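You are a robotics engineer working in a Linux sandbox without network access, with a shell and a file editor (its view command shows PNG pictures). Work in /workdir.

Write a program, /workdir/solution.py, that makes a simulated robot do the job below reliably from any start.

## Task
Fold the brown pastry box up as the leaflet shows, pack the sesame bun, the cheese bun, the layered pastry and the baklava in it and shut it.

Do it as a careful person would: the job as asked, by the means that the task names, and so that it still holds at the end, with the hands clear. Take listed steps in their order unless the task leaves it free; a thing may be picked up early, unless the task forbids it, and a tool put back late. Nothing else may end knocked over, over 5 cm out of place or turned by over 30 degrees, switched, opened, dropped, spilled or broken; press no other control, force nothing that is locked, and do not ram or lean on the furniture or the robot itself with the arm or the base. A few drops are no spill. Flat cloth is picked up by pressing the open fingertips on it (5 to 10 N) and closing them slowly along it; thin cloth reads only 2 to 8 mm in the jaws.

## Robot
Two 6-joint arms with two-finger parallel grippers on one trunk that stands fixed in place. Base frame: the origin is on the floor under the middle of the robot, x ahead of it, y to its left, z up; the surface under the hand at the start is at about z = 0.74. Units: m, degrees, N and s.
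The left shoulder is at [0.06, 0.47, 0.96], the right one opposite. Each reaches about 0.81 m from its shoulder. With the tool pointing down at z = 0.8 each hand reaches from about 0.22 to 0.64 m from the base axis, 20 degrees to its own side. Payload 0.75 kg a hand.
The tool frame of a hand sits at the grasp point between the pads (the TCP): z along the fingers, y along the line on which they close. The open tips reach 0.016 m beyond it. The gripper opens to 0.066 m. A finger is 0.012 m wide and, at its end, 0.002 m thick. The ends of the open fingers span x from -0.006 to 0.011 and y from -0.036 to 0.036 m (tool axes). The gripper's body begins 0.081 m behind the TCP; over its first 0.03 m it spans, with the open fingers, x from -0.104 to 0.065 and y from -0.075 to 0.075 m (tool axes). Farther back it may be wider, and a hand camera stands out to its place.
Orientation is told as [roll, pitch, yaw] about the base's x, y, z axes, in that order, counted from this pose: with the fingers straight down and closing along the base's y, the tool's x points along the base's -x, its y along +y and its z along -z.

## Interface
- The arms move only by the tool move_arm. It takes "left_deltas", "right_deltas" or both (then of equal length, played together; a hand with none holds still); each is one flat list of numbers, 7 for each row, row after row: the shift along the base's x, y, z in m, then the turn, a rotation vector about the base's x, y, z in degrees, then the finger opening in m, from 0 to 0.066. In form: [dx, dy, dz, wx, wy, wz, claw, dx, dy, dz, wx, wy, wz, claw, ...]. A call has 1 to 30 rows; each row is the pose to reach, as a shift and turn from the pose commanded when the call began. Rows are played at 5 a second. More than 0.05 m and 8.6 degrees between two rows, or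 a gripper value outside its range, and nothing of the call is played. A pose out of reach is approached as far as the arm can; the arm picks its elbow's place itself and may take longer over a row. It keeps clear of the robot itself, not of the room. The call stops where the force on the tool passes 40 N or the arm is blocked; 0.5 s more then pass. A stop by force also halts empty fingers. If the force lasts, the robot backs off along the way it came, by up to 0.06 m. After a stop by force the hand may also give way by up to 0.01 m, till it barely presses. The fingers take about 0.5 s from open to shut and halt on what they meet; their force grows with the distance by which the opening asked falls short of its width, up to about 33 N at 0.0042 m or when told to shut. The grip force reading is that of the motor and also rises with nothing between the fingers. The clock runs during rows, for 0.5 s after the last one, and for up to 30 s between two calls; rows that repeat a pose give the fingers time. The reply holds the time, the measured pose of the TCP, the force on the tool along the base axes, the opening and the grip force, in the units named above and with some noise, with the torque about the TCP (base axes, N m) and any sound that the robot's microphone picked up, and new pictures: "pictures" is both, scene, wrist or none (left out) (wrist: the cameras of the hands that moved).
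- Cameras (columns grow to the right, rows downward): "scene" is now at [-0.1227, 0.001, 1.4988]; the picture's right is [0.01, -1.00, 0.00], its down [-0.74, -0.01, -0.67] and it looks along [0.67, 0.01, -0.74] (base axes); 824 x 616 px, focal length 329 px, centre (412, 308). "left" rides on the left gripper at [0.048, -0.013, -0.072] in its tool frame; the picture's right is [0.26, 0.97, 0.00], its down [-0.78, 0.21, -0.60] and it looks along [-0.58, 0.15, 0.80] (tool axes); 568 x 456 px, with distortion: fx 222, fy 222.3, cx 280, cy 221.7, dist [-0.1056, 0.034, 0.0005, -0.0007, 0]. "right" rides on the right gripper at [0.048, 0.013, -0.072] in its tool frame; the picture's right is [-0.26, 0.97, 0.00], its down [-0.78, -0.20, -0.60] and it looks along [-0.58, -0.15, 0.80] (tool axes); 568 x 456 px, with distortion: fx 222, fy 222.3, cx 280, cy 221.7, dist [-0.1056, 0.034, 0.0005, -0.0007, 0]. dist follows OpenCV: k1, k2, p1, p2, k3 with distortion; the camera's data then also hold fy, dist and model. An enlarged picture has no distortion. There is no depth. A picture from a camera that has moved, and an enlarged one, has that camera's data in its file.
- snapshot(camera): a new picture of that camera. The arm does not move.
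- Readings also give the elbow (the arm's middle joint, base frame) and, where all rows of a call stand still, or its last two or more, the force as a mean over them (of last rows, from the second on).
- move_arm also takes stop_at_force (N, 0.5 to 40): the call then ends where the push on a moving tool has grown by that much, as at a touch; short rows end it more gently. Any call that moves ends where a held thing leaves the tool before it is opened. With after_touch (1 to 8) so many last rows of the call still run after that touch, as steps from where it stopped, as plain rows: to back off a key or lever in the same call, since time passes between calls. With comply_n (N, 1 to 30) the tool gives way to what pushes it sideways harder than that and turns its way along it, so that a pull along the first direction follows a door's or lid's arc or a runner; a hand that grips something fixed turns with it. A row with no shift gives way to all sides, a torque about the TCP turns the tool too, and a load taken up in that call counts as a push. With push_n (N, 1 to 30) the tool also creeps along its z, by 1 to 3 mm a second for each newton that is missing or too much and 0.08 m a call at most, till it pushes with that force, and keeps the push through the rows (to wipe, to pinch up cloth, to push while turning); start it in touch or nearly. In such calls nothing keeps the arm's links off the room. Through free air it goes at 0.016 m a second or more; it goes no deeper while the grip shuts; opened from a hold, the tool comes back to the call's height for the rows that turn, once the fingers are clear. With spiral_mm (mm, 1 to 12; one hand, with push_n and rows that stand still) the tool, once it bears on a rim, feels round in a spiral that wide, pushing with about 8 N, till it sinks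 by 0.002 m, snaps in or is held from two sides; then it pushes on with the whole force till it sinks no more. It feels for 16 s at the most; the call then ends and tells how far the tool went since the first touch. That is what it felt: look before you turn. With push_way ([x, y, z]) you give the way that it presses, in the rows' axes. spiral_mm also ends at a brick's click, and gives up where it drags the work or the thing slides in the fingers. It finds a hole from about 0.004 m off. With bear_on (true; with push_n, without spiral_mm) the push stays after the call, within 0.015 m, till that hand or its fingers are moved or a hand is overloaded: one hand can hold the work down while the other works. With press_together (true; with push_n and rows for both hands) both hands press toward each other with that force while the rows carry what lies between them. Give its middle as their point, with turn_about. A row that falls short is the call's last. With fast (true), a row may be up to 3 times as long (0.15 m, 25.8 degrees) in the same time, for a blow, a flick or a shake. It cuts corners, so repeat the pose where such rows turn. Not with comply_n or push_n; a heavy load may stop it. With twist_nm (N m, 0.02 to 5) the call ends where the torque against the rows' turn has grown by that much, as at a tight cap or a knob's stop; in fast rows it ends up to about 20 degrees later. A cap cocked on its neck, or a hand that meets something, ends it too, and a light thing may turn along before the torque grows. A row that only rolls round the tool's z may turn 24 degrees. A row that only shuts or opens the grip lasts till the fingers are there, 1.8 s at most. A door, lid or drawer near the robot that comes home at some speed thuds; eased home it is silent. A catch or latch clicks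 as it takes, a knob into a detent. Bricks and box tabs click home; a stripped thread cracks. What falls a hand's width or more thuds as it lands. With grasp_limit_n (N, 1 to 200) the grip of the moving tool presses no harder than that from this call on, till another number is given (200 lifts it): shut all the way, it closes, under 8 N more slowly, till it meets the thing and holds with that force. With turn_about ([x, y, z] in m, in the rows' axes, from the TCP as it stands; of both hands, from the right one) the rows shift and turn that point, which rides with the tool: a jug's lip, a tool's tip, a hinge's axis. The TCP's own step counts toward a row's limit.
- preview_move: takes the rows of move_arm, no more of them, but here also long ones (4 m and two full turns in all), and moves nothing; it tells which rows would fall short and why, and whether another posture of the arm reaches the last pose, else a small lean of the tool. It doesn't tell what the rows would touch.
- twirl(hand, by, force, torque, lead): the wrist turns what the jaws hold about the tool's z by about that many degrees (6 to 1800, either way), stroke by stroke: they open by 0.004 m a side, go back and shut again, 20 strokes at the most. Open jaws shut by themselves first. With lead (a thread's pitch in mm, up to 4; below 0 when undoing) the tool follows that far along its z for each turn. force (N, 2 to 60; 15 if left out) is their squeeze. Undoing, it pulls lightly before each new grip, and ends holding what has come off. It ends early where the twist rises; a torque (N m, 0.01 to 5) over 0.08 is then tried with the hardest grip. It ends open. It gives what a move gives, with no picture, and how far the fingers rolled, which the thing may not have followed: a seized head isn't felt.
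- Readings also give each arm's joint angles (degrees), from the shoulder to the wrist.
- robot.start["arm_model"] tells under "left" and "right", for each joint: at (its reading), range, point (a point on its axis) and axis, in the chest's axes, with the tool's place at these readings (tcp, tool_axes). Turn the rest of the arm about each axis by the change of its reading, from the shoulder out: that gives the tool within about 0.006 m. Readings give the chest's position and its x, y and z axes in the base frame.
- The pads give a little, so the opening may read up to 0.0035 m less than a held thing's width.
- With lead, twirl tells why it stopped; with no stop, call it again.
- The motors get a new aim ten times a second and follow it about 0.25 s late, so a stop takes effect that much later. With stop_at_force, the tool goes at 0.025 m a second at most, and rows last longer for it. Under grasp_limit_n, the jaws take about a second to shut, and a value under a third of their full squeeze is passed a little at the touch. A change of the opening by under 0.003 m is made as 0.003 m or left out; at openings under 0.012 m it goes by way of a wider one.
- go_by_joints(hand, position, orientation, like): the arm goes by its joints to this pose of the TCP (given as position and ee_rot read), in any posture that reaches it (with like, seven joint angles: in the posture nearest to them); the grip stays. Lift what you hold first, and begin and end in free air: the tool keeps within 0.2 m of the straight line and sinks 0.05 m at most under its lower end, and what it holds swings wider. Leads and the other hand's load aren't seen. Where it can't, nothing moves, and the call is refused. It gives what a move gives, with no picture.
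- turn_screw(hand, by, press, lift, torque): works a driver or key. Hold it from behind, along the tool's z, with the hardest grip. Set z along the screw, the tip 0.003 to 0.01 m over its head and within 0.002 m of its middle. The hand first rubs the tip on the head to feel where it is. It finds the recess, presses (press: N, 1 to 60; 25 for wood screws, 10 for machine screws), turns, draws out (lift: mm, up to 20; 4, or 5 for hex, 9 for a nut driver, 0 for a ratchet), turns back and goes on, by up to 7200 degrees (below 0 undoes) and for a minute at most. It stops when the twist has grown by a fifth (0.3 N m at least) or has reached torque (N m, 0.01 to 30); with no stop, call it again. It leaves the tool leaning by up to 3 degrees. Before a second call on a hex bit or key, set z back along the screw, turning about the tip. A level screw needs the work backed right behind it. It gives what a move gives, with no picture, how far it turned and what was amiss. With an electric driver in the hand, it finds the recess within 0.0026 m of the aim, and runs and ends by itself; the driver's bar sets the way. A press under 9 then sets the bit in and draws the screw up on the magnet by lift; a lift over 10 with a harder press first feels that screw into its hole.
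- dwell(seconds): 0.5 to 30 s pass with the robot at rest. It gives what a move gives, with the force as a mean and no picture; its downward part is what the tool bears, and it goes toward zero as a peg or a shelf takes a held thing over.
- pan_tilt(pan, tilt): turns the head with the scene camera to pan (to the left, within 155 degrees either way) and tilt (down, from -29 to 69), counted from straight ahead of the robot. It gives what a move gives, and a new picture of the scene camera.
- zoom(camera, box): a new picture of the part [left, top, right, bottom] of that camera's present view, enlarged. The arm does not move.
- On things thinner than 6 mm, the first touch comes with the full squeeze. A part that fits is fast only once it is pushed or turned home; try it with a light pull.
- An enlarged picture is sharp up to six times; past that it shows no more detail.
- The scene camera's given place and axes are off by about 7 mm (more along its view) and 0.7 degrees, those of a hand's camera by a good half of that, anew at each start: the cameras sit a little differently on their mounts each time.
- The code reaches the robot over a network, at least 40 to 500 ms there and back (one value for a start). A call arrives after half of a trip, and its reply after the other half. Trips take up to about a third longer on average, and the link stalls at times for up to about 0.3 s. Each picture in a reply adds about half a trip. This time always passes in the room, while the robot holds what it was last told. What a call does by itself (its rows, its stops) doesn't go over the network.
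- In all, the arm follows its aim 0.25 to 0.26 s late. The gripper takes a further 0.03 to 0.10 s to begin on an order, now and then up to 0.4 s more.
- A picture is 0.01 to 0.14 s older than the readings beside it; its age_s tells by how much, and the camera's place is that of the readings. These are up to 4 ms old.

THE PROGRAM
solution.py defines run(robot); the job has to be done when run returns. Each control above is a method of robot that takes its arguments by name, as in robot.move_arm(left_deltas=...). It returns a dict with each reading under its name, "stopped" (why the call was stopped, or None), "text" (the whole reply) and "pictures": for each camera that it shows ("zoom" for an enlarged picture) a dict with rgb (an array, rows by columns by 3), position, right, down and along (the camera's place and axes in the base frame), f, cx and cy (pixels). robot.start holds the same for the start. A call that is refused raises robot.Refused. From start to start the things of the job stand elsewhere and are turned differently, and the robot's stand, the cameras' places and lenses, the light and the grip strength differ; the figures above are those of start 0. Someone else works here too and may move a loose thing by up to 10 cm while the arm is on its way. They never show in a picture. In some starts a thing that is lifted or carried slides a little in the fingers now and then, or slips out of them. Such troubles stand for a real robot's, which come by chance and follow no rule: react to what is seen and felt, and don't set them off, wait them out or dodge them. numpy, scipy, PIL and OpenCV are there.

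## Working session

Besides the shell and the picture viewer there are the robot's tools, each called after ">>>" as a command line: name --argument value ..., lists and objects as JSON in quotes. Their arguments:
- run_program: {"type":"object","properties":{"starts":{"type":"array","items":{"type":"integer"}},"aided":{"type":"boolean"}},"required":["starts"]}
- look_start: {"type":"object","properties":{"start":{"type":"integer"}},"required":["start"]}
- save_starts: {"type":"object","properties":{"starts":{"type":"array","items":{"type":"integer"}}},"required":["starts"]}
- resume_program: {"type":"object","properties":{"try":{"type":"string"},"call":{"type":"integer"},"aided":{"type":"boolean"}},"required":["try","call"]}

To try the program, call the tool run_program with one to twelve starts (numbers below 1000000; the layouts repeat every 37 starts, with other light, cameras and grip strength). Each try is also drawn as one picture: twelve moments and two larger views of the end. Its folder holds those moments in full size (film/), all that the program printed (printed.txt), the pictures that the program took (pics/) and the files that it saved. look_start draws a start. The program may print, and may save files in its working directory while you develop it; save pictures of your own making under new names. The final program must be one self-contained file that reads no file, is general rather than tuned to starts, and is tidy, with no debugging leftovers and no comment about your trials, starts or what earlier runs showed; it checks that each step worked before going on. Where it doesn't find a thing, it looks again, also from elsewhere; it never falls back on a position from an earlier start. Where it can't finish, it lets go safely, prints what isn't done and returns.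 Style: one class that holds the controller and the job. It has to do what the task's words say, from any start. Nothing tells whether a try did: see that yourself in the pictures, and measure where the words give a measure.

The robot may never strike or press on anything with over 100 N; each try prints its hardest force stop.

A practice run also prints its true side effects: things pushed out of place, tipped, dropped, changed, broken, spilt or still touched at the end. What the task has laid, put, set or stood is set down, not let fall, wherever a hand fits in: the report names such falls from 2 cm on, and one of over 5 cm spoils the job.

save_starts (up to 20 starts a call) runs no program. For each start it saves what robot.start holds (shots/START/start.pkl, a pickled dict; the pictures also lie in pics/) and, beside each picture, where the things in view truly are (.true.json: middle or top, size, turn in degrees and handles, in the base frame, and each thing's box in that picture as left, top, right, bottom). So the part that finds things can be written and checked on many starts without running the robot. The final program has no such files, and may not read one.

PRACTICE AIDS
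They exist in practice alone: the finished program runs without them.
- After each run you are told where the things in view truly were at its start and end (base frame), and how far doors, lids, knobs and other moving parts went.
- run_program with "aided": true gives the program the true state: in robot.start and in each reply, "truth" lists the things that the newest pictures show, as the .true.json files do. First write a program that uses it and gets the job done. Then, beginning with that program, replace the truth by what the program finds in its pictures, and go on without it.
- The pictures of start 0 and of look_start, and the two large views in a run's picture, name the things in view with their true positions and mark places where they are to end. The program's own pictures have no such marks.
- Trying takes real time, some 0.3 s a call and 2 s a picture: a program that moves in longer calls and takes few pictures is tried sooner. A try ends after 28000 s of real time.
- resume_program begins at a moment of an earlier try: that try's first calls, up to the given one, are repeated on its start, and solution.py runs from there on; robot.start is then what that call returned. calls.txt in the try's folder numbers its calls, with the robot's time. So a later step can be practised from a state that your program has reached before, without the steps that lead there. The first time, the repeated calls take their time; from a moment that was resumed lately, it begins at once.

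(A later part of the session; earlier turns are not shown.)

```bash
cd /workdir && cat src/b_pastry.py src/c_ctrl.py
```

```text
# ---------------------------------------------------------------- pastries

PASTRY_BASE = 0.003                       # pan and card lift a pastry by about as much


def pastry_kind(name, width, length, height, domed):
    """A convex model: a dome on an oval or a block, with its length along y."""
    if domed:
        c, s = cos_sin(np.arange(0, 360, 15))
        rings = ((0.04, 0.71), (0.11, 0.93), (0.19, 1.0), (0.47, 0.95), (0.71, 0.81), (0.89, 0.58), (0.99, 0.25))
        points = np.vstack([np.c_[c * radius, s * radius, np.full(len(c), 2 * z)] for z, radius in rings])
    else:
        points = np.array([(x, y, z) for x in (-1, 1) for y in (-1, 1) for z in (0, 2)])
    return SimpleNamespace(name=name, width=width, length=length, height=height,
                           points=points * (width / 2, length / 2, height / 2) + PASTRY_BASE * Z)


BUN = pastry_kind("bun", 0.053, 0.069, 0.031, True)
LAYERED = pastry_kind("layered pastry", 0.046, 0.056, 0.027, False)
BAKLAVA = pastry_kind("baklava", 0.038, 0.048, 0.025, False)
PLACES_IN_BOX = ((BUN, vec(0.031, 0.029)), (BUN, vec(-0.031, -0.031)), (LAYERED, vec(-0.033, 0.039)), (BAKLAVA, vec(0.037, -0.037)))


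def pastry_edge_rating(inside, outside):
    """From 0 to 1: a pastry has a sharp outline and nothing grey within it, whereas its pan is grey."""
    warm_inside, warm_outside = (np.clip((yellowness(side) - 0.1) / 0.15, 0, 1) for side in (inside, outside))
    return warm_inside * (0.75 * np.tanh(contrast_of(inside - outside) / 0.3) + 0.25 * (1 - warm_outside))


def pastry_outline(view, kind, place, count=60):
    """Points along the outline that a pastry at (x, y, yaw) shows to the view, and their directions."""
    points = apply(flat_pose(*place), kind.points)
    hull = cv2.convexHull(project(view, points).astype(np.float32), returnPoints=False)[:, 0]
    ring = points[np.r_[hull, hull[0]]]
    run = np.r_[0, np.cumsum(np.linalg.norm(np.diff(project(view, ring), axis=0), axis=1))]
    outline = np.column_stack([np.interp(np.linspace(0, run[-1], count, endpoint=False), run, column) for column in ring.T])
    return outline, np.roll(outline, 1, 0) - np.roll(outline, -1, 0)


def pastry_match(view, kind, place):
    points, _ = pastry_outline(view, kind, place)
    outline = project(view, points)
    outward = (np.roll(outline, -1, 0) - np.roll(outline, 1, 0))[:, ::-1] * (1, -1)
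    outward *= view.focal[0] / np.linalg.norm(points[0] - view.pose[:3, 3]) / (np.linalg.norm(outward, axis=1)[:, None] + 1e-9)
    offsets = outward * vec(0.0007, 0.0015, 0.003)[:, None, None]
    match = pastry_edge_rating(sample(view.log, outline - offsets), sample(view.log, outline + offsets))
    return np.where(sample(view.black, outline + offsets, 1) > 0.01, 0.35, match).mean()


def colours_on(view, xy):
    grid = np.arange(-0.018, 0.018, 0.001)
    return top_view(view, view.log, xy[0] + grid, xy[1] + grid, 0.022)


def shows_green(view, xy):
    """The baklava alone has green in it."""
    log = colours_on(view, xy)
    return ((log[..., 1] - log[..., 0] > 0.04) & (yellowness(log) > 0.2)).mean() > 0.015


def fit_pastry(view, kind, place):
    start = NONE
    for size in (3, 1):
        result = minimize(lambda change: -pastry_match(view, kind, place + change * (0.001, 0.001, 3)), start, method="Nelder-Mead",
                          options=dict(initial_simplex=start + np.vstack([NONE, np.eye(3) * size]), xatol=0.2, fatol=0.002))
        start = result.x
    x, y, yaw = place + start * (0.001, 0.001, 3)
    return SimpleNamespace(kind=kind, xy=vec(x, y), yaw=yaw, match=-result.fun,
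                           redness=np.mean(colours_on(view, (x, y)) @ vec(1, -1, 0)))


def find_pastries(view, middle, span):
    """All that looks like a pastry within span of a point, the best first."""
    maps, shifts = edge_maps(view, view.black, middle, span + 0.1, 0.002, pastry_edge_rating), np.arange(-span, span, 0.002)
    yaws, fits = np.arange(0, 180, 10), []
    for kind in (BUN, LAYERED, BAKLAVA):
        votes = np.array([edge_votes(maps, *pastry_outline(view, kind, (*middle[:2], yaw)), shifts) for yaw in yaws])
        peaks = np.argwhere(votes == maximum_filter(votes, (7, 5, 5), mode="wrap"))
        peaks = peaks[np.argsort(-votes[tuple(peaks.T)])[:150]]
        places = [vec(middle[0] + shifts[i], middle[1] + shifts[j], yaws[k]) for k, i, j in peaks]
        places = [place for place in places if shows_green(view, place) == (kind is BAKLAVA)]
        places.sort(key=lambda place: -pastry_match(view, kind, place))
        fits += [fit_pastry(view, kind, place) for place in places[:12]]
    found = []
    for fit in sorted(fits, key=lambda fit: -fit.match):
        if fit.match > 0.55 and all(np.linalg.norm(fit.xy - other.xy) > 0.035 for other in found):
            found.append(fit)
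    return found


class Setback(Exception):
    """A step did not go as planned."""


class PastryBoxJob:
    """Drives both arms in calibrated coordinates and does the job."""

    def __init__(self, robot):
        self.robot = robot
        self.reading = dict(robot.start)
        self.head = robot.start["pictures"][SCENE]
        self.joint_offset = {hand: np.zeros(6) for hand in MIRROR}
        self.mount = {camera: np.zeros(6) for camera in (LEFT, RIGHT, SCENE)}
        self.box, self.folds, self.questions = None, np.zeros(PANEL_COUNT), ()
        self.room, self.clicks, self.packed = None, 0, []
        self.hands = {hand: SimpleNamespace(finger=0, lag=np.zeros(6), trim=np.zeros(6)) for hand in MIRROR}
        for hand, state in self.hands.items():
            self.take_up(hand)
            state.sent = state.sent[0], TOOL_DOWN

    # ------------------------------------------------------------ motion

    def call(self, control, **arguments):
        try:
            reply = getattr(self.robot, control)(**arguments)
        except self.robot.Refused as refusal:
            raise Setback(f"{control} was refused: {refusal}") from None
        self.reading.update(reply)
        self.clicks += sum(line.count("click") for line in reply["text"].splitlines() if "heard" in line)
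        return reply

    def told_pose(self, hand):
        R = Rotation.from_euler("xyz", self.reading[hand + "_ee_rot"], degrees=True).as_matrix() @ TOOL_DOWN
        return np.array(self.reading[hand + "_position"]), R

    def joints(self, hand):
        coarse = np.radians(self.reading[hand + "_joint angles"])[[0, 1, 3, 4, 5, 6]]
        q = inverse(hand, *self.told_pose(hand), coarse)
        return coarse if q is None else q

    def gap(self, hand):
        return self.reading[hand + "_grip_width"]

    def tip_in_tool(self, hand, gap):
        """The steered point: the end of one finger's inner face, or midway between the two."""
        return vec(TIP_X, self.hands[hand].finger * gap / 2, TIP_Z)

    def tip(self, hand):
        p, R = forward(hand, self.joints(hand) + self.joint_offset[hand])
        return p + R @ self.tip_in_tool(hand, self.gap(hand))

    def miss(self, hand):
        """How far the tip is from where it was sent."""
        return self.tip(hand) - self.hands[hand].p

    def steer_finger(self, hand, finger):
        state = self.hands[hand]
        state.p = state.p + state.R[:, 1] * (finger - state.finger) * state.gap / 2
        state.finger = finger

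    def resting_command(self, hand):
        """The command that keeps the hand where it is; the robot falls back on it after a stop."""
        q = self.joints(hand)
        return forward(hand, q - sag(hand, q))

    def take_up(self, hand, sent=None):
        """Goes on from where the hand is."""
        state = self.hands[hand]
        state.p, state.R = self.tip(hand), forward(hand, self.joints(hand) + self.joint_offset[hand])[1]
        state.q, state.gap, state.push = self.joints(hand), self.gap(hand), NONE
        state.sent = sent or self.resting_command(hand)

    def posture(self, hand, p, R, gap, near=None):
        """Joint readings that put the tip at p, None if the arm has none."""
        q = inverse(hand, p - R @ self.tip_in_tool(hand, gap), R, near)
        if q is None:
            return None
        q = q - self.joint_offset[hand]
        return q if ((q > JOINT_RANGE[:, 0]) & (q < JOINT_RANGE[:, 1])).all() else None

    def eased(self, hand, p, R, gap):
        """The orientation, leaned toward the shoulder if the arm cannot reach p otherwise."""
        axis = unit(np.cross(R[:, 2], p - shoulder(hand)))
        for angle in range(0, 40, 2):
            tried = turn(axis * angle) @ R
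            if wrist_reach(hand, p, tried) < 0.595 and self.posture(hand, p, tried, gap) is not None:
                return tried
        return R

    def spread_out(self, paths, step, twist):
        """Fills the paths in with small steps, the same number for each hand."""
        keys = ("p", "R", "gap", "push")
        rows = {hand: [{key: getattr(self.hands[hand], key) for key in keys}] for hand in paths}
        for k in range(max(map(len, paths.values()))):
            legs = {hand: (rows[hand][-1], {**rows[hand][-1], **path[min(k, len(path) - 1)]})
                    for hand, path in paths.items()}
            count = max(max(np.linalg.norm(b["p"] - a["p"]) / step, np.linalg.norm(turn_between(b["R"], a["R"])) / twist)
                        for a, b in legs.values())
            count = max(1, int(np.ceil(count - 1e-6)))
            for hand, (a, b) in legs.items():
                for share in np.arange(1, count + 1) / count:
                    row = {key: a[key] * (1 - share) + b[key] * share for key in ("p", "gap", "push")}
                    rows[hand].append({**row, "R": turn(turn_between(b["R"], a["R"]) * share) @ a["R"]})
        return {hand: path[1:] for hand, path in rows.items()}

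    def commands(self, hand, rows):
        """Poses to command so that the soft joints reach the rows and press with the rows' push."""
        state, out = self.hands[hand], []
        last, lag = state.q, state.lag
        for row in rows:
            q = self.posture(hand, row["p"], row["R"], row["gap"], last)
            if q is None or row["p"][2] < TABLE - 0.006:
                raise Setback(f"the {hand} hand cannot go to {np.round(row['p'], 3)}")
            lag, last = np.clip(lag + (q - last) / np.radians(0.25), -1, 1), q
            give = jacobian(hand, q, self.tip_in_tool(hand, row["gap"])).T @ row["push"] / JOINT_STIFFNESS
            droop = sag(hand, q)
            lead = (JOINT_FRICTION + FRICTION_PER_SAG * np.abs(droop)) * lag
            out.append((*forward(hand, q - droop + lead + give + state.trim), row["gap"]))
        return out, dict(rows[-1], q=last, lag=lag)

    def move(self, paths, step=0.03, twist=7, hold=0, **options):
        """Moves the hands along lists of waypoints, each with any of p, R, gap and push, and stays hold rows."""
        paths = {hand: [path] if isinstance(path, dict) else path for hand, path in paths.items()}
        rows = {hand: path + path[-1:] * hold for hand, path in self.spread_out(paths, step, twist).items()}
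        planned = {hand: self.commands(hand, path) for hand, path in rows.items()}
        reply = self.play([dict(zip(rows, poses)) for poses in zip(*(poses for poses, _ in planned.values()))], **options)
        for hand, (_, reached) in planned.items():
            vars(self.hands[hand]).update(reached)
        return reply

    def within_limits(self, goals):
        """The commands with more of them in between wherever a step is longer than the robot allows."""
        rows = [{hand: self.hands[hand].sent for hand in goals[0]}]
        for goal in goals:
            legs = {hand: (p, R, goal[hand][0] - p, turn_between(goal[hand][1], R)) for hand, (p, R, *_) in rows[-1].items()}
            count = 1 + int(max(max(np.linalg.norm(leg[2]) / 0.048, np.linalg.norm(leg[3]) / 8.3) for leg in legs.values()))
            rows += [{hand: (p + shift * share, turn(twist * share) @ R, goal[hand][2])
                      for hand, (p, R, shift, twist) in legs.items()} for share in np.arange(1, count + 1) / count]
        return rows[1:]

    def play(self, goals, pictures=None, carrying=False, **options):
        """Sends the commands; card that slips from between the fingers halts the robot but is no reason to end."""
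        while goals:
            goals = self.within_limits(goals)
            batch, goals = goals[:30], goals[30:]
            for hand in batch[0]:
                p0, R0 = self.hands[hand].sent
                options[hand + "_deltas"] = [float(x) for p, R, gap in (row[hand] for row in batch)
                                             for x in (*(p - p0), *turn_between(R, R0), np.clip(gap, 0, FULL_GAP))]
            if pictures and not goals:
                options["pictures"] = pictures
            reply = self.call("move_arm", **options)
            slipped = re.search(r"row (\d+).*left the tool", reply["stopped"] or "")
            if slipped and not carrying:
                resting = {hand: (*state.sent, state.gap) for hand, state in self.hands.items()}
                goals = [{**resting, **row} for row in batch[int(slipped[1]) - 1:] + goals]
                for hand, state in self.hands.items():
                    state.sent = self.resting_command(hand)
            elif reply["stopped"]:
                for hand in MIRROR:
                    self.take_up(hand)
                raise Setback(f"the arm was stopped: {reply['stopped']}")
            else:
                for hand, (p, R, _) in batch[-1].items():
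                    self.hands[hand].sent = p, R
                if max(map(float, re.findall(r"short by ([\d.]+) m", reply["text"])), default=0) > 0.008:
                    for hand in batch[-1]:
                        self.take_up(hand, self.hands[hand].sent)
                    raise Setback("the arm fell short")
        return reply

    def settle(self, hand):
        """In free air: takes out what the tip is still off."""
        state = self.hands[hand]
        state.trim = np.clip(state.trim + state.q - self.joints(hand), -0.02, 0.02)

    def travel(self, goals, **options):
        """Long moves through free air, evenly in the joints and never lower than their ends."""
        paths = {}
        for hand, goal in goals.items():
            state = self.hands[hand]
            goal = {"R": state.R, "gap": state.gap, **goal}
            q = self.posture(hand, goal["p"], goal["R"], goal["gap"])
            if q is None:
                raise Setback(f"the {hand} hand cannot reach {np.round(goal['p'], 3)}")
            paths[hand], state.trim = [], np.zeros(6)
            count = 2 + int(np.abs(q - state.q).max() / np.radians(7))
            for share in np.arange(1, count + 1) / count:
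                p, R = forward(hand, state.q + (q - state.q) * share + self.joint_offset[hand])
                p = p + R @ self.tip_in_tool(hand, goal["gap"])
                p[2] = max(p[2], min(state.p[2], goal["p"][2]))
                paths[hand].append(dict(p=p, R=R, gap=goal["gap"], push=NONE))
        return self.move(paths, step=0.047, twist=8.2, **options)

    def clear_height(self, hand):
        """The height at which a hand passes over all that is on its side of the table."""
        card = card_points(self.box, self.folds) if self.box is not None else np.zeros((1, 3))
        near = card[:, 2] if hand == LEFT else card[card[:, 1] < card[:, 1].min() + 0.18, 2]
        return max(TABLE + 0.1, near.max() + 0.04)

    def lift(self, *hands):
        """Takes the hands straight up, with the jaws a little open so that no card comes along."""
        paths = {}
        for hand in hands:
            state = self.hands[hand]
            up, gap = vec(*state.p[:2], max(state.p[2], self.clear_height(hand))), max(state.gap, 0.012)
            paths[hand] = [dict(push=NONE), dict(p=up, R=self.eased(hand, up, state.R, gap), gap=gap)]
        self.move(paths)

    def park(self, *hands):
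        """Takes the hands out of the way and out of the head camera's view of the work."""
        spots = {hand: vec(0.3, -0.52 * MIRROR[hand], TABLE + 0.29) for hand in hands}
        hands = [hand for hand in hands if np.linalg.norm(self.hands[hand].p - spots[hand]) > 0.04]
        low = [hand for hand in hands if self.hands[hand].p[2] < self.clear_height(hand) - 0.005]
        if low:
            self.lift(*low)
        for hand in hands:
            self.steer_finger(hand, 0)
        if hands:
            self.travel({hand: dict(p=spots[hand], R=self.leaning(0, 0, 45, False)) for hand in hands}, hold=1)
        for hand in hands:
            self.resync(hand)

    def let_go(self):
        """Frees both hands from whatever they hold or press on, and parks them."""
        for hand, state in self.hands.items():
            for back in (0.03, 0.0, 0.0):
                try:
                    if state.p[2] < self.clear_height(hand):
                        self.steer_finger(hand, 0)
                        opened = min(FULL_GAP, max(state.gap, self.gap(hand) + 0.014))
                        self.move({hand: [dict(push=NONE), dict(gap=opened), {}, dict(p=state.p - back * state.R[:, 2])]})
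                    self.park(hand)
                    break
                except Setback:
                    continue

    def resync(self, hand):
        """In free air: a hand that rests far from its goal shows that the robot's commanded pose is another."""
        state = self.hands[hand]
        (p, R), (goal, axes) = self.told_pose(hand), forward(hand, state.q)
        if np.linalg.norm(p - goal) > 0.005 or np.linalg.norm(turn_between(R, axes)) > 1.5:
            state.sent = state.sent[0] + p - goal, R @ axes.T @ state.sent[1]

    # ------------------------------------------------------------ the box's frame

    def at(self, x, y, z=0.0):
        return apply(self.box, vec(x, y, z))

    def way(self, x, y, z=0.0):
        return self.box[:3, :3] @ vec(x, y, z)

    def in_box(self, p):
        return (p - self.box[:3, 3]) @ self.box[:3, :3]

    def leaning(self, to_x, to_y, facing, in_box=True):
        """Tool orientation with the wrist leaning toward X and Y and the hand's camera facing a bearing."""
        c, s = cos_sin(facing)
        R = tool_axes(-vec(*np.tan(np.radians([to_x, to_y])), 1), vec(-s, c, 0))
        return self.box[:3, :3] @ R if in_box else R

    def reaching(self, hand, points, facing, lean=(0, 0), reach=0.575):
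        """The orientation with the least added lean toward the shoulder that brings all points within reach."""
        toward = unit((shoulder(hand) - np.mean(points, 0))[:2]) @ self.box[:2, :2]
        for extra in np.arange(0, 0.7, 0.025):
            R = self.leaning(*np.degrees(np.arctan(np.tan(np.radians(lean)) + extra * toward)), facing)
            if wrist_reach(hand, np.array(points), R) < reach:
                return R
        raise Setback(f"the box is out of the {hand} hand's reach")

    def tip_clearance(self, hand, R):
        """How far the lowest corner of the fingertip lies below the steered point."""
        finger = self.hands[hand].finger
        thickness = abs(R[2, 1]) if finger == 0 else max(0, -finger * R[2, 1])
        return abs(R[2, 0]) * TIP_HALF_WIDTH + thickness * TIP_THICKNESS

    # ------------------------------------------------------------ seeing

    def camera_pose(self, view, joint_offset, mount):
        pose = view.told @ nudge(mount)
        if view.camera == SCENE:
            return pose
        true, told = (rigid(*forward(view.camera, view.q + offset)[::-1]) for offset in (joint_offset, 0))
        return true @ np.linalg.inv(told) @ pose

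    def view(self, camera, picture):
        view = make_view(picture)
        view.camera, view.q = camera, None if camera == SCENE else self.joints(camera)
        view.pose = self.camera_pose(view, self.joint_offset.get(camera), self.mount[camera])
        return view

    def hand_view(self, hand):
        return self.view(hand, self.call("snapshot", camera=hand)["pictures"][hand])

    def scene_view(self, points):
        """An enlarged picture of the head camera that shows all the points."""
        head = self.view(SCENE, self.head)
        pixels, size = project(head, points), np.array(head.rgb.shape[1::-1])
        half = np.minimum(((pixels.max(0) - pixels.min(0)) / size).max() / 2 * size + 12, size / 2)
        middle = np.clip((pixels.max(0) + pixels.min(0)) / 2, half, size - half)
        window = [int(x) for x in (*(middle - half), *(middle + half))]
        return self.view(SCENE, self.call("zoom", camera=SCENE, box=window)["pictures"]["zoom"])

    def area_view(self, middle, span):
        return self.scene_view(np.array([(middle[0] + x, middle[1] + y, TABLE) for x in (-span, span) for y in (-span, span)]))

    def box_view(self):
        return self.scene_view(card_points(self.box, self.folds))

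    def turn_head(self, pan=8, tilt=54):
        self.head = self.call("pan_tilt", pan=pan, tilt=tilt)["pictures"][SCENE]
        return self.view(SCENE, self.head)

    def find_blank(self):
        """Finds the flat blank anywhere on the table and returns a close view of it with the fit."""
        for pan, tilt in ((8, 54), (25, 45), (-15, 45)):
            view = self.turn_head(pan, tilt)
            fits = [fit_box([view], pose, self.folds, (0.01, 0.01, 0.01, 0.5, 0.5, 3), reaches=(6, 4, 3, 3))
                    for pose in search_box(view, flat_pose(0.45, 0.1, 0), self.folds, 0.42, range(-90, 91, 2))]
            self.box = max(fits, key=lambda fit: fit.hits).pose
            view = self.box_view()
            fit = fit_box([view], self.box, self.folds, (0.02, 0.02, 0.02, 2, 2, 3))
            if fit.quality > 0.6:
                self.box = flat_pose(*place_of(fit.pose))
                return view, fit
        raise Setback("the flat box is not in sight")

    def look(self, *questions, hands=()):
        """Brings the box's place up to date, and its creases as far as they are asked about."""
        sure = sure_part(self.folds, questions)
        views = [self.box_view()] + [self.hand_view(hand) for hand in hands]
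        fit = fit_on_table(views, self.box, sure)
        if fit.quality < 0.7:
            wide = self.area_view(self.at(0, 0.05), 0.4)
            found = max((fit_on_table([wide], pose, sure, reaches=(8, 5, 3, 3))
                         for pose in search_box(wide, self.box, sure, 0.15, range(-44, 45, 2))), key=lambda fit: fit.support)
            if apart(found.pose, fit.pose) > 0.003:
                self.box = found.pose
                others = [self.box_view()] + views[1:]
                fit, views = max((fit, views), (fit_on_table(others, self.box, sure), others), key=lambda pair: pair[0].quality)
        if fit.quality < 0.4:
            raise Setback("the box is not in sight")
        if questions:
            fit = fit_state(views, fit.pose, self.folds, questions)
            self.folds = fit.folds
        self.box = fit.pose
        return fit

    # ------------------------------------------------------------ calibration

    def calibrate(self):
        """Finds the joints' offsets and the cameras' places from pictures of the blank in several postures."""
        postures = {LEFT: [(0, 0, 90), (-25, 0, 45), (20, 0, 0), (0, 30, -30), (0, 0, -90), (0, -20, 10)],
                    RIGHT: [(-10, -25, 90), (0, -5, 80), (-30, -10, 55), (-20, -35, 35), (15, -20, 5), (-5, -30, -25)]}
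        self.park(LEFT, RIGHT)
        view, fit = self.find_blank()
        shots = [self.measure_shot(view, fit)]
        for hand, over in ((LEFT, -0.03), (RIGHT, -0.13)):
            for to_x, to_y, facing in postures[hand]:
                R, p = self.leaning(to_x, to_y, facing, False), self.at(0, over, 0.13)
                p[0] = np.clip(p[0], 0.33, 0.40)
                while wrist_reach(hand, p, R) > 0.575:
                    p[1] -= 0.01 * MIRROR[hand]
                reply = self.travel({hand: dict(p=p, R=R, gap=FULL_GAP)}, hold=2, pictures="wrist")
                view = self.view(hand, reply["pictures"][hand])
                fit = self.fit_loosely(view, self.tip(hand))
                if fit.quality > 0.7 and fit.hits > 60:
                    shots.append(self.measure_shot(view, fit))
                    self.solve_calibration(shots)
            self.park(hand)
            if sum(shot.view.camera == hand for shot in shots) < 4:
                raise Setback(f"the {hand} hand's camera does not see the flat box")
            before = self.box
            self.look()
            if apart(before, self.box) > 0.006:
                raise Setback("the flat box has been moved")
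        self.room = free_room(self.view(SCENE, self.head))

    def fit_loosely(self, view, tip):
        """Fits the blank to a picture of a hand whose pose may be some degrees off."""
        best = None
        for tilt in [NONE] + [sign * 3 * axis for axis in (X, Y, Z) for sign in (1, -1)]:
            start = rigid(turn(tilt), tip - turn(tilt) @ tip) @ self.box
            fit = fit_box([view], start, self.folds, (0.02, 0.02, 0.02, 6, 6, 6), reaches=(20, 14, 10, 7, 5, 3, 3))
            if best is None or fit.hits > best.hits:
                best = fit
            if best.quality > 0.9:
                break
        return best

    @staticmethod
    def measure_shot(view, fit):
        """The blank's pose before the camera, with weights that allow for what the model leaves out."""
        lever = np.radians(np.cross(np.eye(3), fit.pose[:3, 3] - view.pose[:3, 3]).T)
        carry = np.block([[np.eye(3), lever], [np.zeros((3, 3)), np.eye(3)]])
        covariance = fit.covariance + carry @ np.diag([0.0004] * 3 + [0.1 * (view.camera != SCENE)] * 3) ** 2 @ carry.T
        return SimpleNamespace(view=view, seen=fit.pose, then=view.pose, weights=np.linalg.inv(np.linalg.cholesky(covariance)))

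    def solve_calibration(self, shots):
        joint_spread = np.radians([0.6, 0.8, 0.8, 2.2, 2.2, 2.2])
        hand_spread, scene_spread = [0.003] * 3 + [0.35] * 3, [0.006, 0.006, 0.01, 0.6, 0.6, 0.6]
        spread = np.r_[joint_spread, joint_spread, hand_spread, hand_spread, scene_spread]

        def unpack(x):
            parts = (x[:30] * spread).reshape(5, 6)
            return (dict(zip((LEFT, RIGHT), parts)), dict(zip((LEFT, RIGHT, SCENE), parts[2:])),
                    self.box @ nudge(vec(x[30] / 100, x[31] / 100, 0, 0, 0, x[32])))

        def misfit(x):
            offsets, mounts, box = unpack(x)
            out = [x[:30]]
            for shot in shots:
                camera = shot.view.camera
                seen = shot.then @ np.linalg.inv(self.camera_pose(shot.view, offsets.get(camera), mounts[camera])) @ box
                out.append(shot.weights @ np.r_[seen[:3, 3] - shot.seen[:3, 3], turn_between(seen[:3, :3], shot.seen[:3, :3])])
            return np.concatenate(out)

        solution = least_squares(misfit, np.zeros(33), loss="soft_l1", f_scale=2)
        self.joint_offset, self.mount, self.box = unpack(solution.x)
        for hand, state in self.hands.items():
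            self.take_up(hand, state.sent)
        return solution
```

```bash
cd /workdir && sed -n 1,330p src/d_job.py
```

```text
    # ------------------------------------------------------------ holding and sliding the box

    def hover(self, hand, p, R, gap, finger=0, watch=False):
        """Brings the tip to p from above; with watch, only if the box is still where it was."""
        height = self.clear_height(hand)
        if self.hands[hand].p[2] < height - 0.005:
            self.lift(hand)
        self.steer_finger(hand, finger)
        above = vec(p[0], p[1], max(p[2], height))
        self.travel({hand: dict(p=above, R=self.eased(hand, above, R, gap), gap=gap)})
        if watch:
            self.confirm_box()
        self.move({hand: dict(p=p, R=self.eased(hand, p, R, gap))}, hold=1)
        self.settle(hand)

    def confirm_box(self):
        before = self.box
        self.look()
        if apart(before, self.box) > 0.008:
            raise Setback("the box has been moved")

    def press_down(self, hand, x, y, R, force, gap=0.0, height=CARD):
        """Sets the fingertips on the card and leaves them pressing."""
        self.steer_finger(hand, 0)
        spot = self.at(x, y, height + self.tip_clearance(hand, R))
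        self.hover(hand, spot + 0.014 * Z, R, gap, watch=True)
        self.move({hand: [dict(p=spot), dict(push=-force / 2 * Z), dict(push=-force * Z)]}, step=0.005)

    def pressing(self, hand):
        return self.hands[hand].push[2] < -8

    def crowding(self, place, spare):
        """How deep the box at (x, y, yaw), with further points that need room, would reach into other things."""
        points = apply(flat_pose(*place), np.vstack([card_points(np.eye(4), self.folds)[::2], *spare]))
        return np.maximum(0.012 - room_at(self.room, points), 0).max()

    def station(self, xs, ys, spare=()):
        """The free place that is nearest to the first x and y; the others are their bounds."""
        places = [vec(x, y, 0) for x in np.arange(xs[1], xs[2] + 0.001, 0.005) for y in np.arange(ys[1], ys[2] + 0.001, 0.005)]
        return min(places, key=lambda place: 8 * self.crowding(place, spare) + np.hypot(place[0] - xs[0], place[1] - ys[0]))

    def route(self, goal):
        """Motions of the box step by step to a goal, on a way bent round what is in between."""
        start = place_of(self.box)
        shares = np.linspace(0, 1, 3 + int(apart(self.box, flat_pose(*goal)) / 0.025))[1:, None]
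        routes = [(start + (goal - start) * shares + vec(x, y, 0) * np.sin(np.pi * shares), np.hypot(x, y))
                  for x in (0, -0.03, 0.03) for y in (0, -0.02, 0.02, 0.04)]
        places = min(routes, key=lambda route: np.mean([self.crowding(place, ()) for place in route[0]]) + route[1] / 40)[0]
        return [flat_pose(*place) @ np.linalg.inv(self.box) for place in places]

    def dragging_spot(self, hand, goal):
        """Where and how a fingertip presses on the flat blank to drag it; None if the arm does not reach that far."""
        y = 0.18 if hand == LEFT else -0.168
        x = np.clip(0.36 - self.at(0, y)[0], -0.04, 0.055)
        ends = [self.at(x, y), apply(flat_pose(*goal), vec(x, y, 0))]
        try:
            return x, y, self.reaching(hand, ends, 45 if hand == LEFT else 20)
        except Setback:
            return None

    def drag(self, goal, force=9):
        """It takes both hands to turn the flat blank; the left one alone can only draw it nearer."""
        start = place_of(self.box)
        goal = start + (goal - start) * min(1, 0.11 / apart(self.box, flat_pose(*goal)))
        spots = {hand: spot for hand in MIRROR for spot in [self.dragging_spot(hand, goal)] if spot}
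        if len(spots) < 2:
            goal[2] = start[2]
        paths = {}
        for hand, spot in spots.items():
            self.press_down(hand, *spot, force)
        for hand in spots:
            first = self.hands[hand].p
            track = [first] + [first + CREEP * (apply(motion, first) - first) for motion in self.route(goal)]
            paths[hand] = [dict(p=b, push=force * (0.45 * unit(b - a) - Z)) for a, b in zip(track, track[1:])]
            paths[hand].append(dict(push=-force * Z))
        self.move(paths, step=0.04)
        self.box = flat_pose(*goal)
        self.lift(*spots)

    def grip_wall(self, p, R, force=20):
        self.hover(LEFT, p, R, 0.026, watch=True)
        self.move({LEFT: dict(gap=0.0)}, hold=5, grasp_limit_n=force)

    def release_wall(self):
        self.move({LEFT: [dict(push=NONE), dict(gap=0.026), {}]}, hold=1)
        self.park(LEFT)

    def lead(self, goal):
        """Slides the box by one of its standing sides."""
        self.park(RIGHT)
        e, state = -1 if self.folds[SIDE[-1]] > 75 and self.box[0, 3] > 0.44 else 1, self.hands[LEFT]
        spot = self.at(e * (SIDE_X + 0.04 * cos_sin(self.folds[SIDE[e]])[0]), 0, 0.04)
        self.grip_wall(spot, self.eased(LEFT, spot, self.leaning(0, 0, 90), 0))
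        self.move({LEFT: [dict(p=apply(motion, state.p), R=motion[:3, :3] @ state.R) for motion in self.route(goal)]},
                  step=0.015, twist=4, hold=2)
        self.box = flat_pose(*goal)
        self.release_wall()

    def bring_to(self, goal, slack=0.012):
        """Slides the box to a place unless it is there already."""
        for _ in range(7):
            if apart(self.box, flat_pose(*goal)) < slack:
                return
            if self.folds[SIDE[1]] > 75:
                self.lead(goal)
            else:
                self.drag(goal)
            self.look()
        if apart(self.box, flat_pose(*goal)) > 2 * slack:
            raise Setback("the box does not slide to where it is needed")

    def hold_floor(self):
        """Presses on the floor between the raised sides, with the left hand leaning away from the right one."""
        if not self.pressing(LEFT) or np.linalg.norm(self.in_box(self.tip(LEFT)) - vec(0, 0.026, 0)) > 0.011:
            self.press_down(LEFT, 0, 0.026, self.leaning(10, 22, 90), 18)
            self.look()

    def until(self, done, action, tries, trouble):
        """Repeats an action, which ends with a look at its outcome, until it is done."""
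        for _ in range(tries):
            if done():
                return
            try:
                action()
            except Setback as setback:
                print(f"Starting over, as {setback}.")
                self.let_go()
                self.take_stock()
        if not done():
            raise Setback(trouble)

    def take_stock(self):
        """Looks at the box after a step was broken off, with the creases in question that were being folded."""
        if self.room is not None:
            self.look(*self.questions)

    def check(self, *hands):
        """Parks the hands and looks at the creases that are being folded."""
        self.park(*hands)
        self.look(*self.questions)

    # ------------------------------------------------------------ sides and ears

    def pry(self, e, y, force):
        """Pushes one open finger against the edge of a flat side and lifts the edge by friction."""
        R, inward, length = self.leaning(e * 8, 0, 90), self.way(-e, 0), 0.0535
        finger, rest = -int(np.sign(R[:, 1] @ inward)), np.clip(self.folds[SIDE[e]], 0, 20)
        self.steer_finger(LEFT, finger)
        c0, s0 = cos_sin(rest)
        edge = self.at(e * (SIDE_X + length * (c0 - 0.14 * s0)), y, self.tip_clearance(LEFT, R))
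        self.hover(LEFT, edge - inward * 0.01 + 0.014 * Z, R, FULL_GAP, finger)
        holding = self.hands[RIGHT].push
        self.move({LEFT: [dict(p=edge - inward * 0.01), dict(push=-5 * Z), dict(p=edge),
                          dict(push=inward * force / 2 - 5 * Z), dict(push=inward * force - 4 * Z)],
                   RIGHT: [{}, {}, {}, dict(push=holding - inward * force / 4), dict(push=holding - inward * force / 2)]},
                  step=0.005)
        start = self.tip(LEFT)
        arc = [dict(p=start, push=force * inward)]
        for angle in range(5, 41, 5):
            c, s = cos_sin(rest + angle)
            arc.append(dict(p=start + length * ((c0 - c) * inward + (s - s0) * Z), push=np.interp(angle, (20, 40), (force, 6)) * inward))
        self.move({LEFT: arc, RIGHT: [{}] * 6 + [dict(push=holding)]}, hold=1)
        if self.miss(LEFT) @ inward < 0.009:
            return True
        self.move({LEFT: [dict(push=NONE), dict(p=edge - inward * 0.012 + 0.05 * Z)]})
        self.lift(LEFT)
        self.look(angles_of(SIDE[e], 0, 24), hands=[LEFT])
        return False

    def behind(self, hinge, out, radius, angle, force=2.0):
        """A fingertip behind a panel that it pushes over, round a crease of the floor."""
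        c, s = cos_sin(angle)
        along, normal = c * out + s * Z, c * Z - s * out
        return dict(p=self.at(*(hinge + along * radius + (Z - normal) * CARD / 2)), push=force * self.way(*normal))

    def raise_side(self, e):
        """Folds a side nearly flat onto the floor, since the crease gives back two fifths of it."""
        self.questions = angles_of(SIDE[e], 0, 114), angles_of(EAR[e, 1], -69, 30), angles_of(EAR[e, -1], -69, 30)
        if e > 0:
            self.bring_to(self.station((0.355, 0.33, 0.37), (0.17, 0.16, 0.205), [vec(0.16, 0, 0)]))
        else:
            self.bring_to(self.station((0.4, 0.395, 0.41), (0.165, 0.15, 0.205)), 0.007)
        self.park(LEFT)
        x, y, lean = (-0.018, -0.04, (0, -32)) if e > 0 else (0.018, -0.075, (-5, -32))
        self.press_down(RIGHT, x, y, self.reaching(RIGHT, [self.at(x, y)], 0, lean, 0.586), 22)
        self.look()
        hinge, out, rest = vec(e * SIDE_X, 0.005, 0), e * X, self.folds[SIDE[e]]
        if rest > 20:
            R = self.leaning(e * 8, 0, 90)
            spot = hinge + out * (WALL * max(cos_sin(rest)[0], 0.2) + 0.014) + Z * max(0.006, 0.044 * cos_sin(rest - 25)[1])
            self.hover(LEFT, self.at(*spot), R, 0.06, int(np.sign(R[:, 1] @ self.way(*out))))
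        elif not any(self.pry(e, hinge[1], force) for force in ((16, 18, 18, 18) if e > 0 else (9, 12, 15, 15))):
            raise Setback("the side could not be lifted")
        path = [dict(self.behind(hinge + 0.02 * share * Y, out, 0.044, angle), gap=0.06 - 0.04 * share)
                for angle in np.linspace(max(rest, 52), 136, 10) for share in [np.interp(angle, (55, 110), (0, 1))]]
        hinge = hinge + 0.02 * Y
        path += [self.behind(hinge, out, 0.044, angle, force) for angle, force in ((143, 6), (150, 10), (150, 10), (157, 13), (163, 16))]
        self.move({LEFT: path}, hold=22)
        self.move({LEFT: [self.behind(hinge, out, 0.046, angle, 0) for angle in (150, 135, 120, 105, 90, 78)]})
        self.folds[[SIDE[e], EAR[e, 1], EAR[e, -1]]] = 94, -40, -40
        self.check(LEFT, RIGHT)

    def raise_sides(self):
        for e in (1, -1):
            self.until(lambda: self.folds[SIDE[e]] > 86, lambda: self.raise_side(e), 5, "a side does not stay up")

    def on_panel(self, panel, angles, point, along, normal):
        """Tip and tool for jaws that straddle a panel at a point, all given in the flat blank."""
        T = panel_poses(self.box, with_angles(self.folds, angles))[panel]
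        return dict(p=apply(T, point), R=T[:3, :3] @ tool_axes(along, normal))

    def on_ear(self, e, f, angle, side=94):
        """Jaws that straddle an ear from above; the hand's camera swings round the far side."""
        c, s = cos_sin(np.interp(angle, (60, 100), (24, 0)) if f < 0 else 0)
        return self.on_panel(EAR[e, f], {EAR[e, f]: angle, SIDE[e]: side}, vec(e * 0.118, f * 0.125, 0), vec(-e * c, f * s, 0), -f * Z)

    def fold_ear(self, e, f):
        self.questions = angles_of(SIDE[e], 69, 108), angles_of(EAR[e, f], -69, 114)
        if not self.pressing(RIGHT):
            self.bring_to(self.station((0.395, 0.355, 0.4), (0.175, 0.17, 0.215), [vec(0.13, 0, 0)]), 0.018)
            self.park(LEFT)
            self.press_down(RIGHT, 0, -0.19, self.leaning(0, -28, -90), 16, 0.05)
            self.look()
        rest, top = self.folds[EAR[e, f]], 158 if f > 0 else 154
        start = max(rest, 15)
        grip, spot = self.on_ear(e, f, start), self.on_ear(e, f, rest, self.folds[SIDE[e]])["p"]
        self.hover(LEFT, spot + 0.04 * Z, grip["R"], 0.045)
        self.move({LEFT: [dict(p=spot), dict(p=grip["p"], gap=0.0)]}, step=0.015, hold=4, grasp_limit_n=12)
        self.move({LEFT: [self.on_ear(e, f, angle) for angle in np.linspace(start, top, 19)[1:]]}, twist=8.2, hold=12)
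        back = [self.on_ear(e, f, angle) for angle in np.linspace(top, 0.56 * top, 10)[1:]]
        self.move({LEFT: back + [dict(gap=0.02), {}, dict(p=back[-1]["p"] + 0.07 * Z)]}, twist=8.2)
        self.folds[EAR[e, f]] = 0.56 * top
        self.check(LEFT)

    def fold_ears(self):
        for e, f in ((1, 1), (-1, 1), (1, -1), (-1, -1)):
            self.until(lambda: self.folds[EAR[e, f]] > 76, lambda: self.fold_ear(e, f), 4, "an ear does not stay in")
        self.park(RIGHT)

    # ------------------------------------------------------------ front wall

    def across_front(self, outward, sideways=0):
        """Tool that closes across the front wall, leaning out from the wall and along it."""
        return self.box[:3, :3] @ turn(outward * X) @ turn(sideways * Y) @ self.leaning(0, 0, 0, False)

    def raise_front(self):
        """Lifts the end of the inner wall by friction, gets under it and pushes the front wall up."""
        self.questions = [front_angles(np.arange(0, 95, 1.5), ((0, 0), (5, 5), (10, 10)))]
        self.bring_to(self.station((0.35, 0.335, 0.36), (0.155, 0.15, 0.185)), 0.014)
        self.hold_floor()
        end, holding = -0.2035 + 0.112 * (1 - cos_sin(self.folds[FRONT])[0]), self.hands[LEFT].push
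        self.hover(RIGHT, self.at(0, end - 0.01, 0.015), self.across_front(8), FULL_GAP, -1)
        self.move({RIGHT: [dict(p=self.at(0, end - 0.01, 0.001)), dict(push=-5 * Z), dict(p=self.at(0, end, 0.001)),
                           dict(push=self.way(0, 4, -5)), dict(push=self.way(0, 8, -4))],
                   LEFT: [{}, {}, {}, dict(push=holding - self.way(0, 2)), dict(push=holding - self.way(0, 4))]}, step=0.005)
        start = min(self.in_box(self.tip(RIGHT))[1], -0.198)
        path = [dict(p=self.at(0, start + y, z), R=self.across_front(lean), push=self.way(0, force))
                for y, z, lean, force in ((0, 0.003, 8, 8), (0.001, 0.009, 8, 8), (0.002, 0.015, 8, 7), (0.004, 0.021, 8, 5),
                                          (0.008, 0.027, 9, 4), (0.016, 0.031, 11, 3), (0.032, 0.031, 16, 2),
                                          (0.053, 0.027, 22, 2), (0.075, 0.024, 28, 2))]
        self.move({RIGHT: path, LEFT: [{}] * 4 + [dict(push=holding)]}, step=0.012)
        hinge = vec(0, -END_Y, 0)
        self.move({RIGHT: [self.behind(hinge, -Y, 0.04, angle, 3) for angle in np.linspace(45, 100, 7)]}, hold=12)
        self.move({RIGHT: [self.behind(hinge, -Y, 0.042, angle, 0) for angle in (85, 70, 60)] + [dict(p=self.at(0, -0.175, 0.125))]})
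        self.folds[FRONT] = 54
        self.check(RIGHT)

    def roll_pose(self, front, over, lean, reach):
        """One fingertip on the inner wall near its end, the other behind the front wall."""
        top = min(0.8 * over, 90)
        folds = with_angles(self.folds, {FRONT: front, TOP: top, INNER: over - top})
        p, (c, s) = apply(panel_poses(np.eye(4), folds)[INNER], vec(0, -0.152 - reach, -CARD / 2)), cos_sin(over)
        slack = np.interp(over, (135, 165), (0.008, 0.001))
        gap = min((p[1] + END_Y + CARD / 2 + slack) / cos_sin(lean)[0], 0.064) if over > 80 else 0.064
        push = self.way(0, c, -s) * np.interp(over, (20, 60, 140, 165), (0, 4, 4, 0))
        return dict(p=self.at(*p), R=self.across_front(lean, np.interp(lean, (0, 30), (-32, 0))), gap=gap, push=push)

    def roll_inner_wall(self):
        """Rolls the inner wall over the ears and squeezes it against the front wall."""
        self.questions = [front_angles(range(39, 97, 3), [(top, inner) for top in (5, 30, 55, 75, 90) for inner in range(5, 110, 10)])]
        self.bring_to(self.station((0.35, 0.335, 0.36), (0.145, 0.125, 0.165)), 0.016)
        self.hold_floor()
        stages = ((12, 35, 0.042), (35, 35, 0.043), (55, 34, 0.043), (75, 32, 0.043), (90, 26, 0.042), (105, 18, 0.042),
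                  (120, 10, 0.042), (135, 5, 0.042), (150, 2, 0.042), (160, 0, 0.04), (170, 0, 0.036), (180, 0, 0.032))
        front, over = self.folds[FRONT], self.folds[TOP] + self.folds[INNER]
        stages = stages[sum(stage[0] < over - 5 for stage in stages[1:5]):]
        start = self.roll_pose(front, *stages[0])
        self.hover(RIGHT, start["p"] + self.way(0, -1, stages[0][0] / 60) * 0.018, start["R"], 0.064, 1)
        self.move({RIGHT: [self.roll_pose(angle, *stages[0]) for angle in np.linspace(min(front + 6, 88), 88, 3)]}, step=0.015)
        path = [self.roll_pose(90, *stage) for stage in stages[1:] for _ in range(1 + (stage[0] >= 120))]
        self.move({RIGHT: path}, step=0.01, twist=6, grasp_limit_n=200)
        self.move({RIGHT: dict(gap=0.004)}, hold=5)
        squeezed = self.hands[RIGHT].p
        self.move({RIGHT: [dict(gap=0.012, p=squeezed + self.way(0, 0.002)), {}, {},
                           dict(push=NONE, gap=0.025, p=squeezed + self.way(0, 0.008)), {}]})
        self.folds[[FRONT, TOP, INNER]] = 90, 75, 103
        self.check(LEFT, RIGHT)

    def seat_tabs(self, force):
        """Draws the inner wall down between light jaws, then presses on the wall's top to square it."""
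        self.grip_wall(self.at(0, -0.088, 0.026), self.across_front(0), force)
        self.move({LEFT: dict(p=self.hands[LEFT].p - 0.012 * Z, push=-force * Z)}, step=0.003, hold=2)
        self.release_wall()
        self.press_down(RIGHT, 0, -0.082, self.leaning(0, -30, -90), 15, 0.06, height=WALL + CARD)
        self.move({RIGHT: [dict(push=-force * Z) for force in (20, 20, 24, 24, 28)]}, hold=5)
        self.check(RIGHT)

    def front_is_rolled(self):
        return self.folds[FRONT] > 82 and self.folds[TOP] + self.folds[INNER] > 160

    def build_front_wall(self):
        forces = iter((5, 8, 12, 15))
        self.until(lambda: self.folds[FRONT] > 35, self.raise_front, 7, "the front wall does not come up")
        self.until(self.front_is_rolled, self.roll_inner_wall, 4, "the inner wall does not stay rolled over")
        self.seat_tabs(next(forces))
        self.until(lambda: self.clicks >= 2, lambda: self.seat_tabs(next(forces)), 3, "the tabs do not click into their slots")
        self.folds[[FRONT, TOP, INNER, *SIDE.values()]] = 90

    # ------------------------------------------------------------ back wall and lid

    def rise(self):
        return self.folds[BACK] + self.folds[LID]

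    def on_front_wall(self, tilt):
        """Jaws across the rolled wall, with the tray tipped about its back edge."""
        R = turn(-tilt * X)
        p = vec(0, END_Y, min(tilt / 5000, 0.003)) + R @ vec(0, -0.088 - END_Y, 0.03)
        return dict(p=self.at(*p), R=self.box[:3, :3] @ R @ self.leaning(0, 0, 0, False))
```

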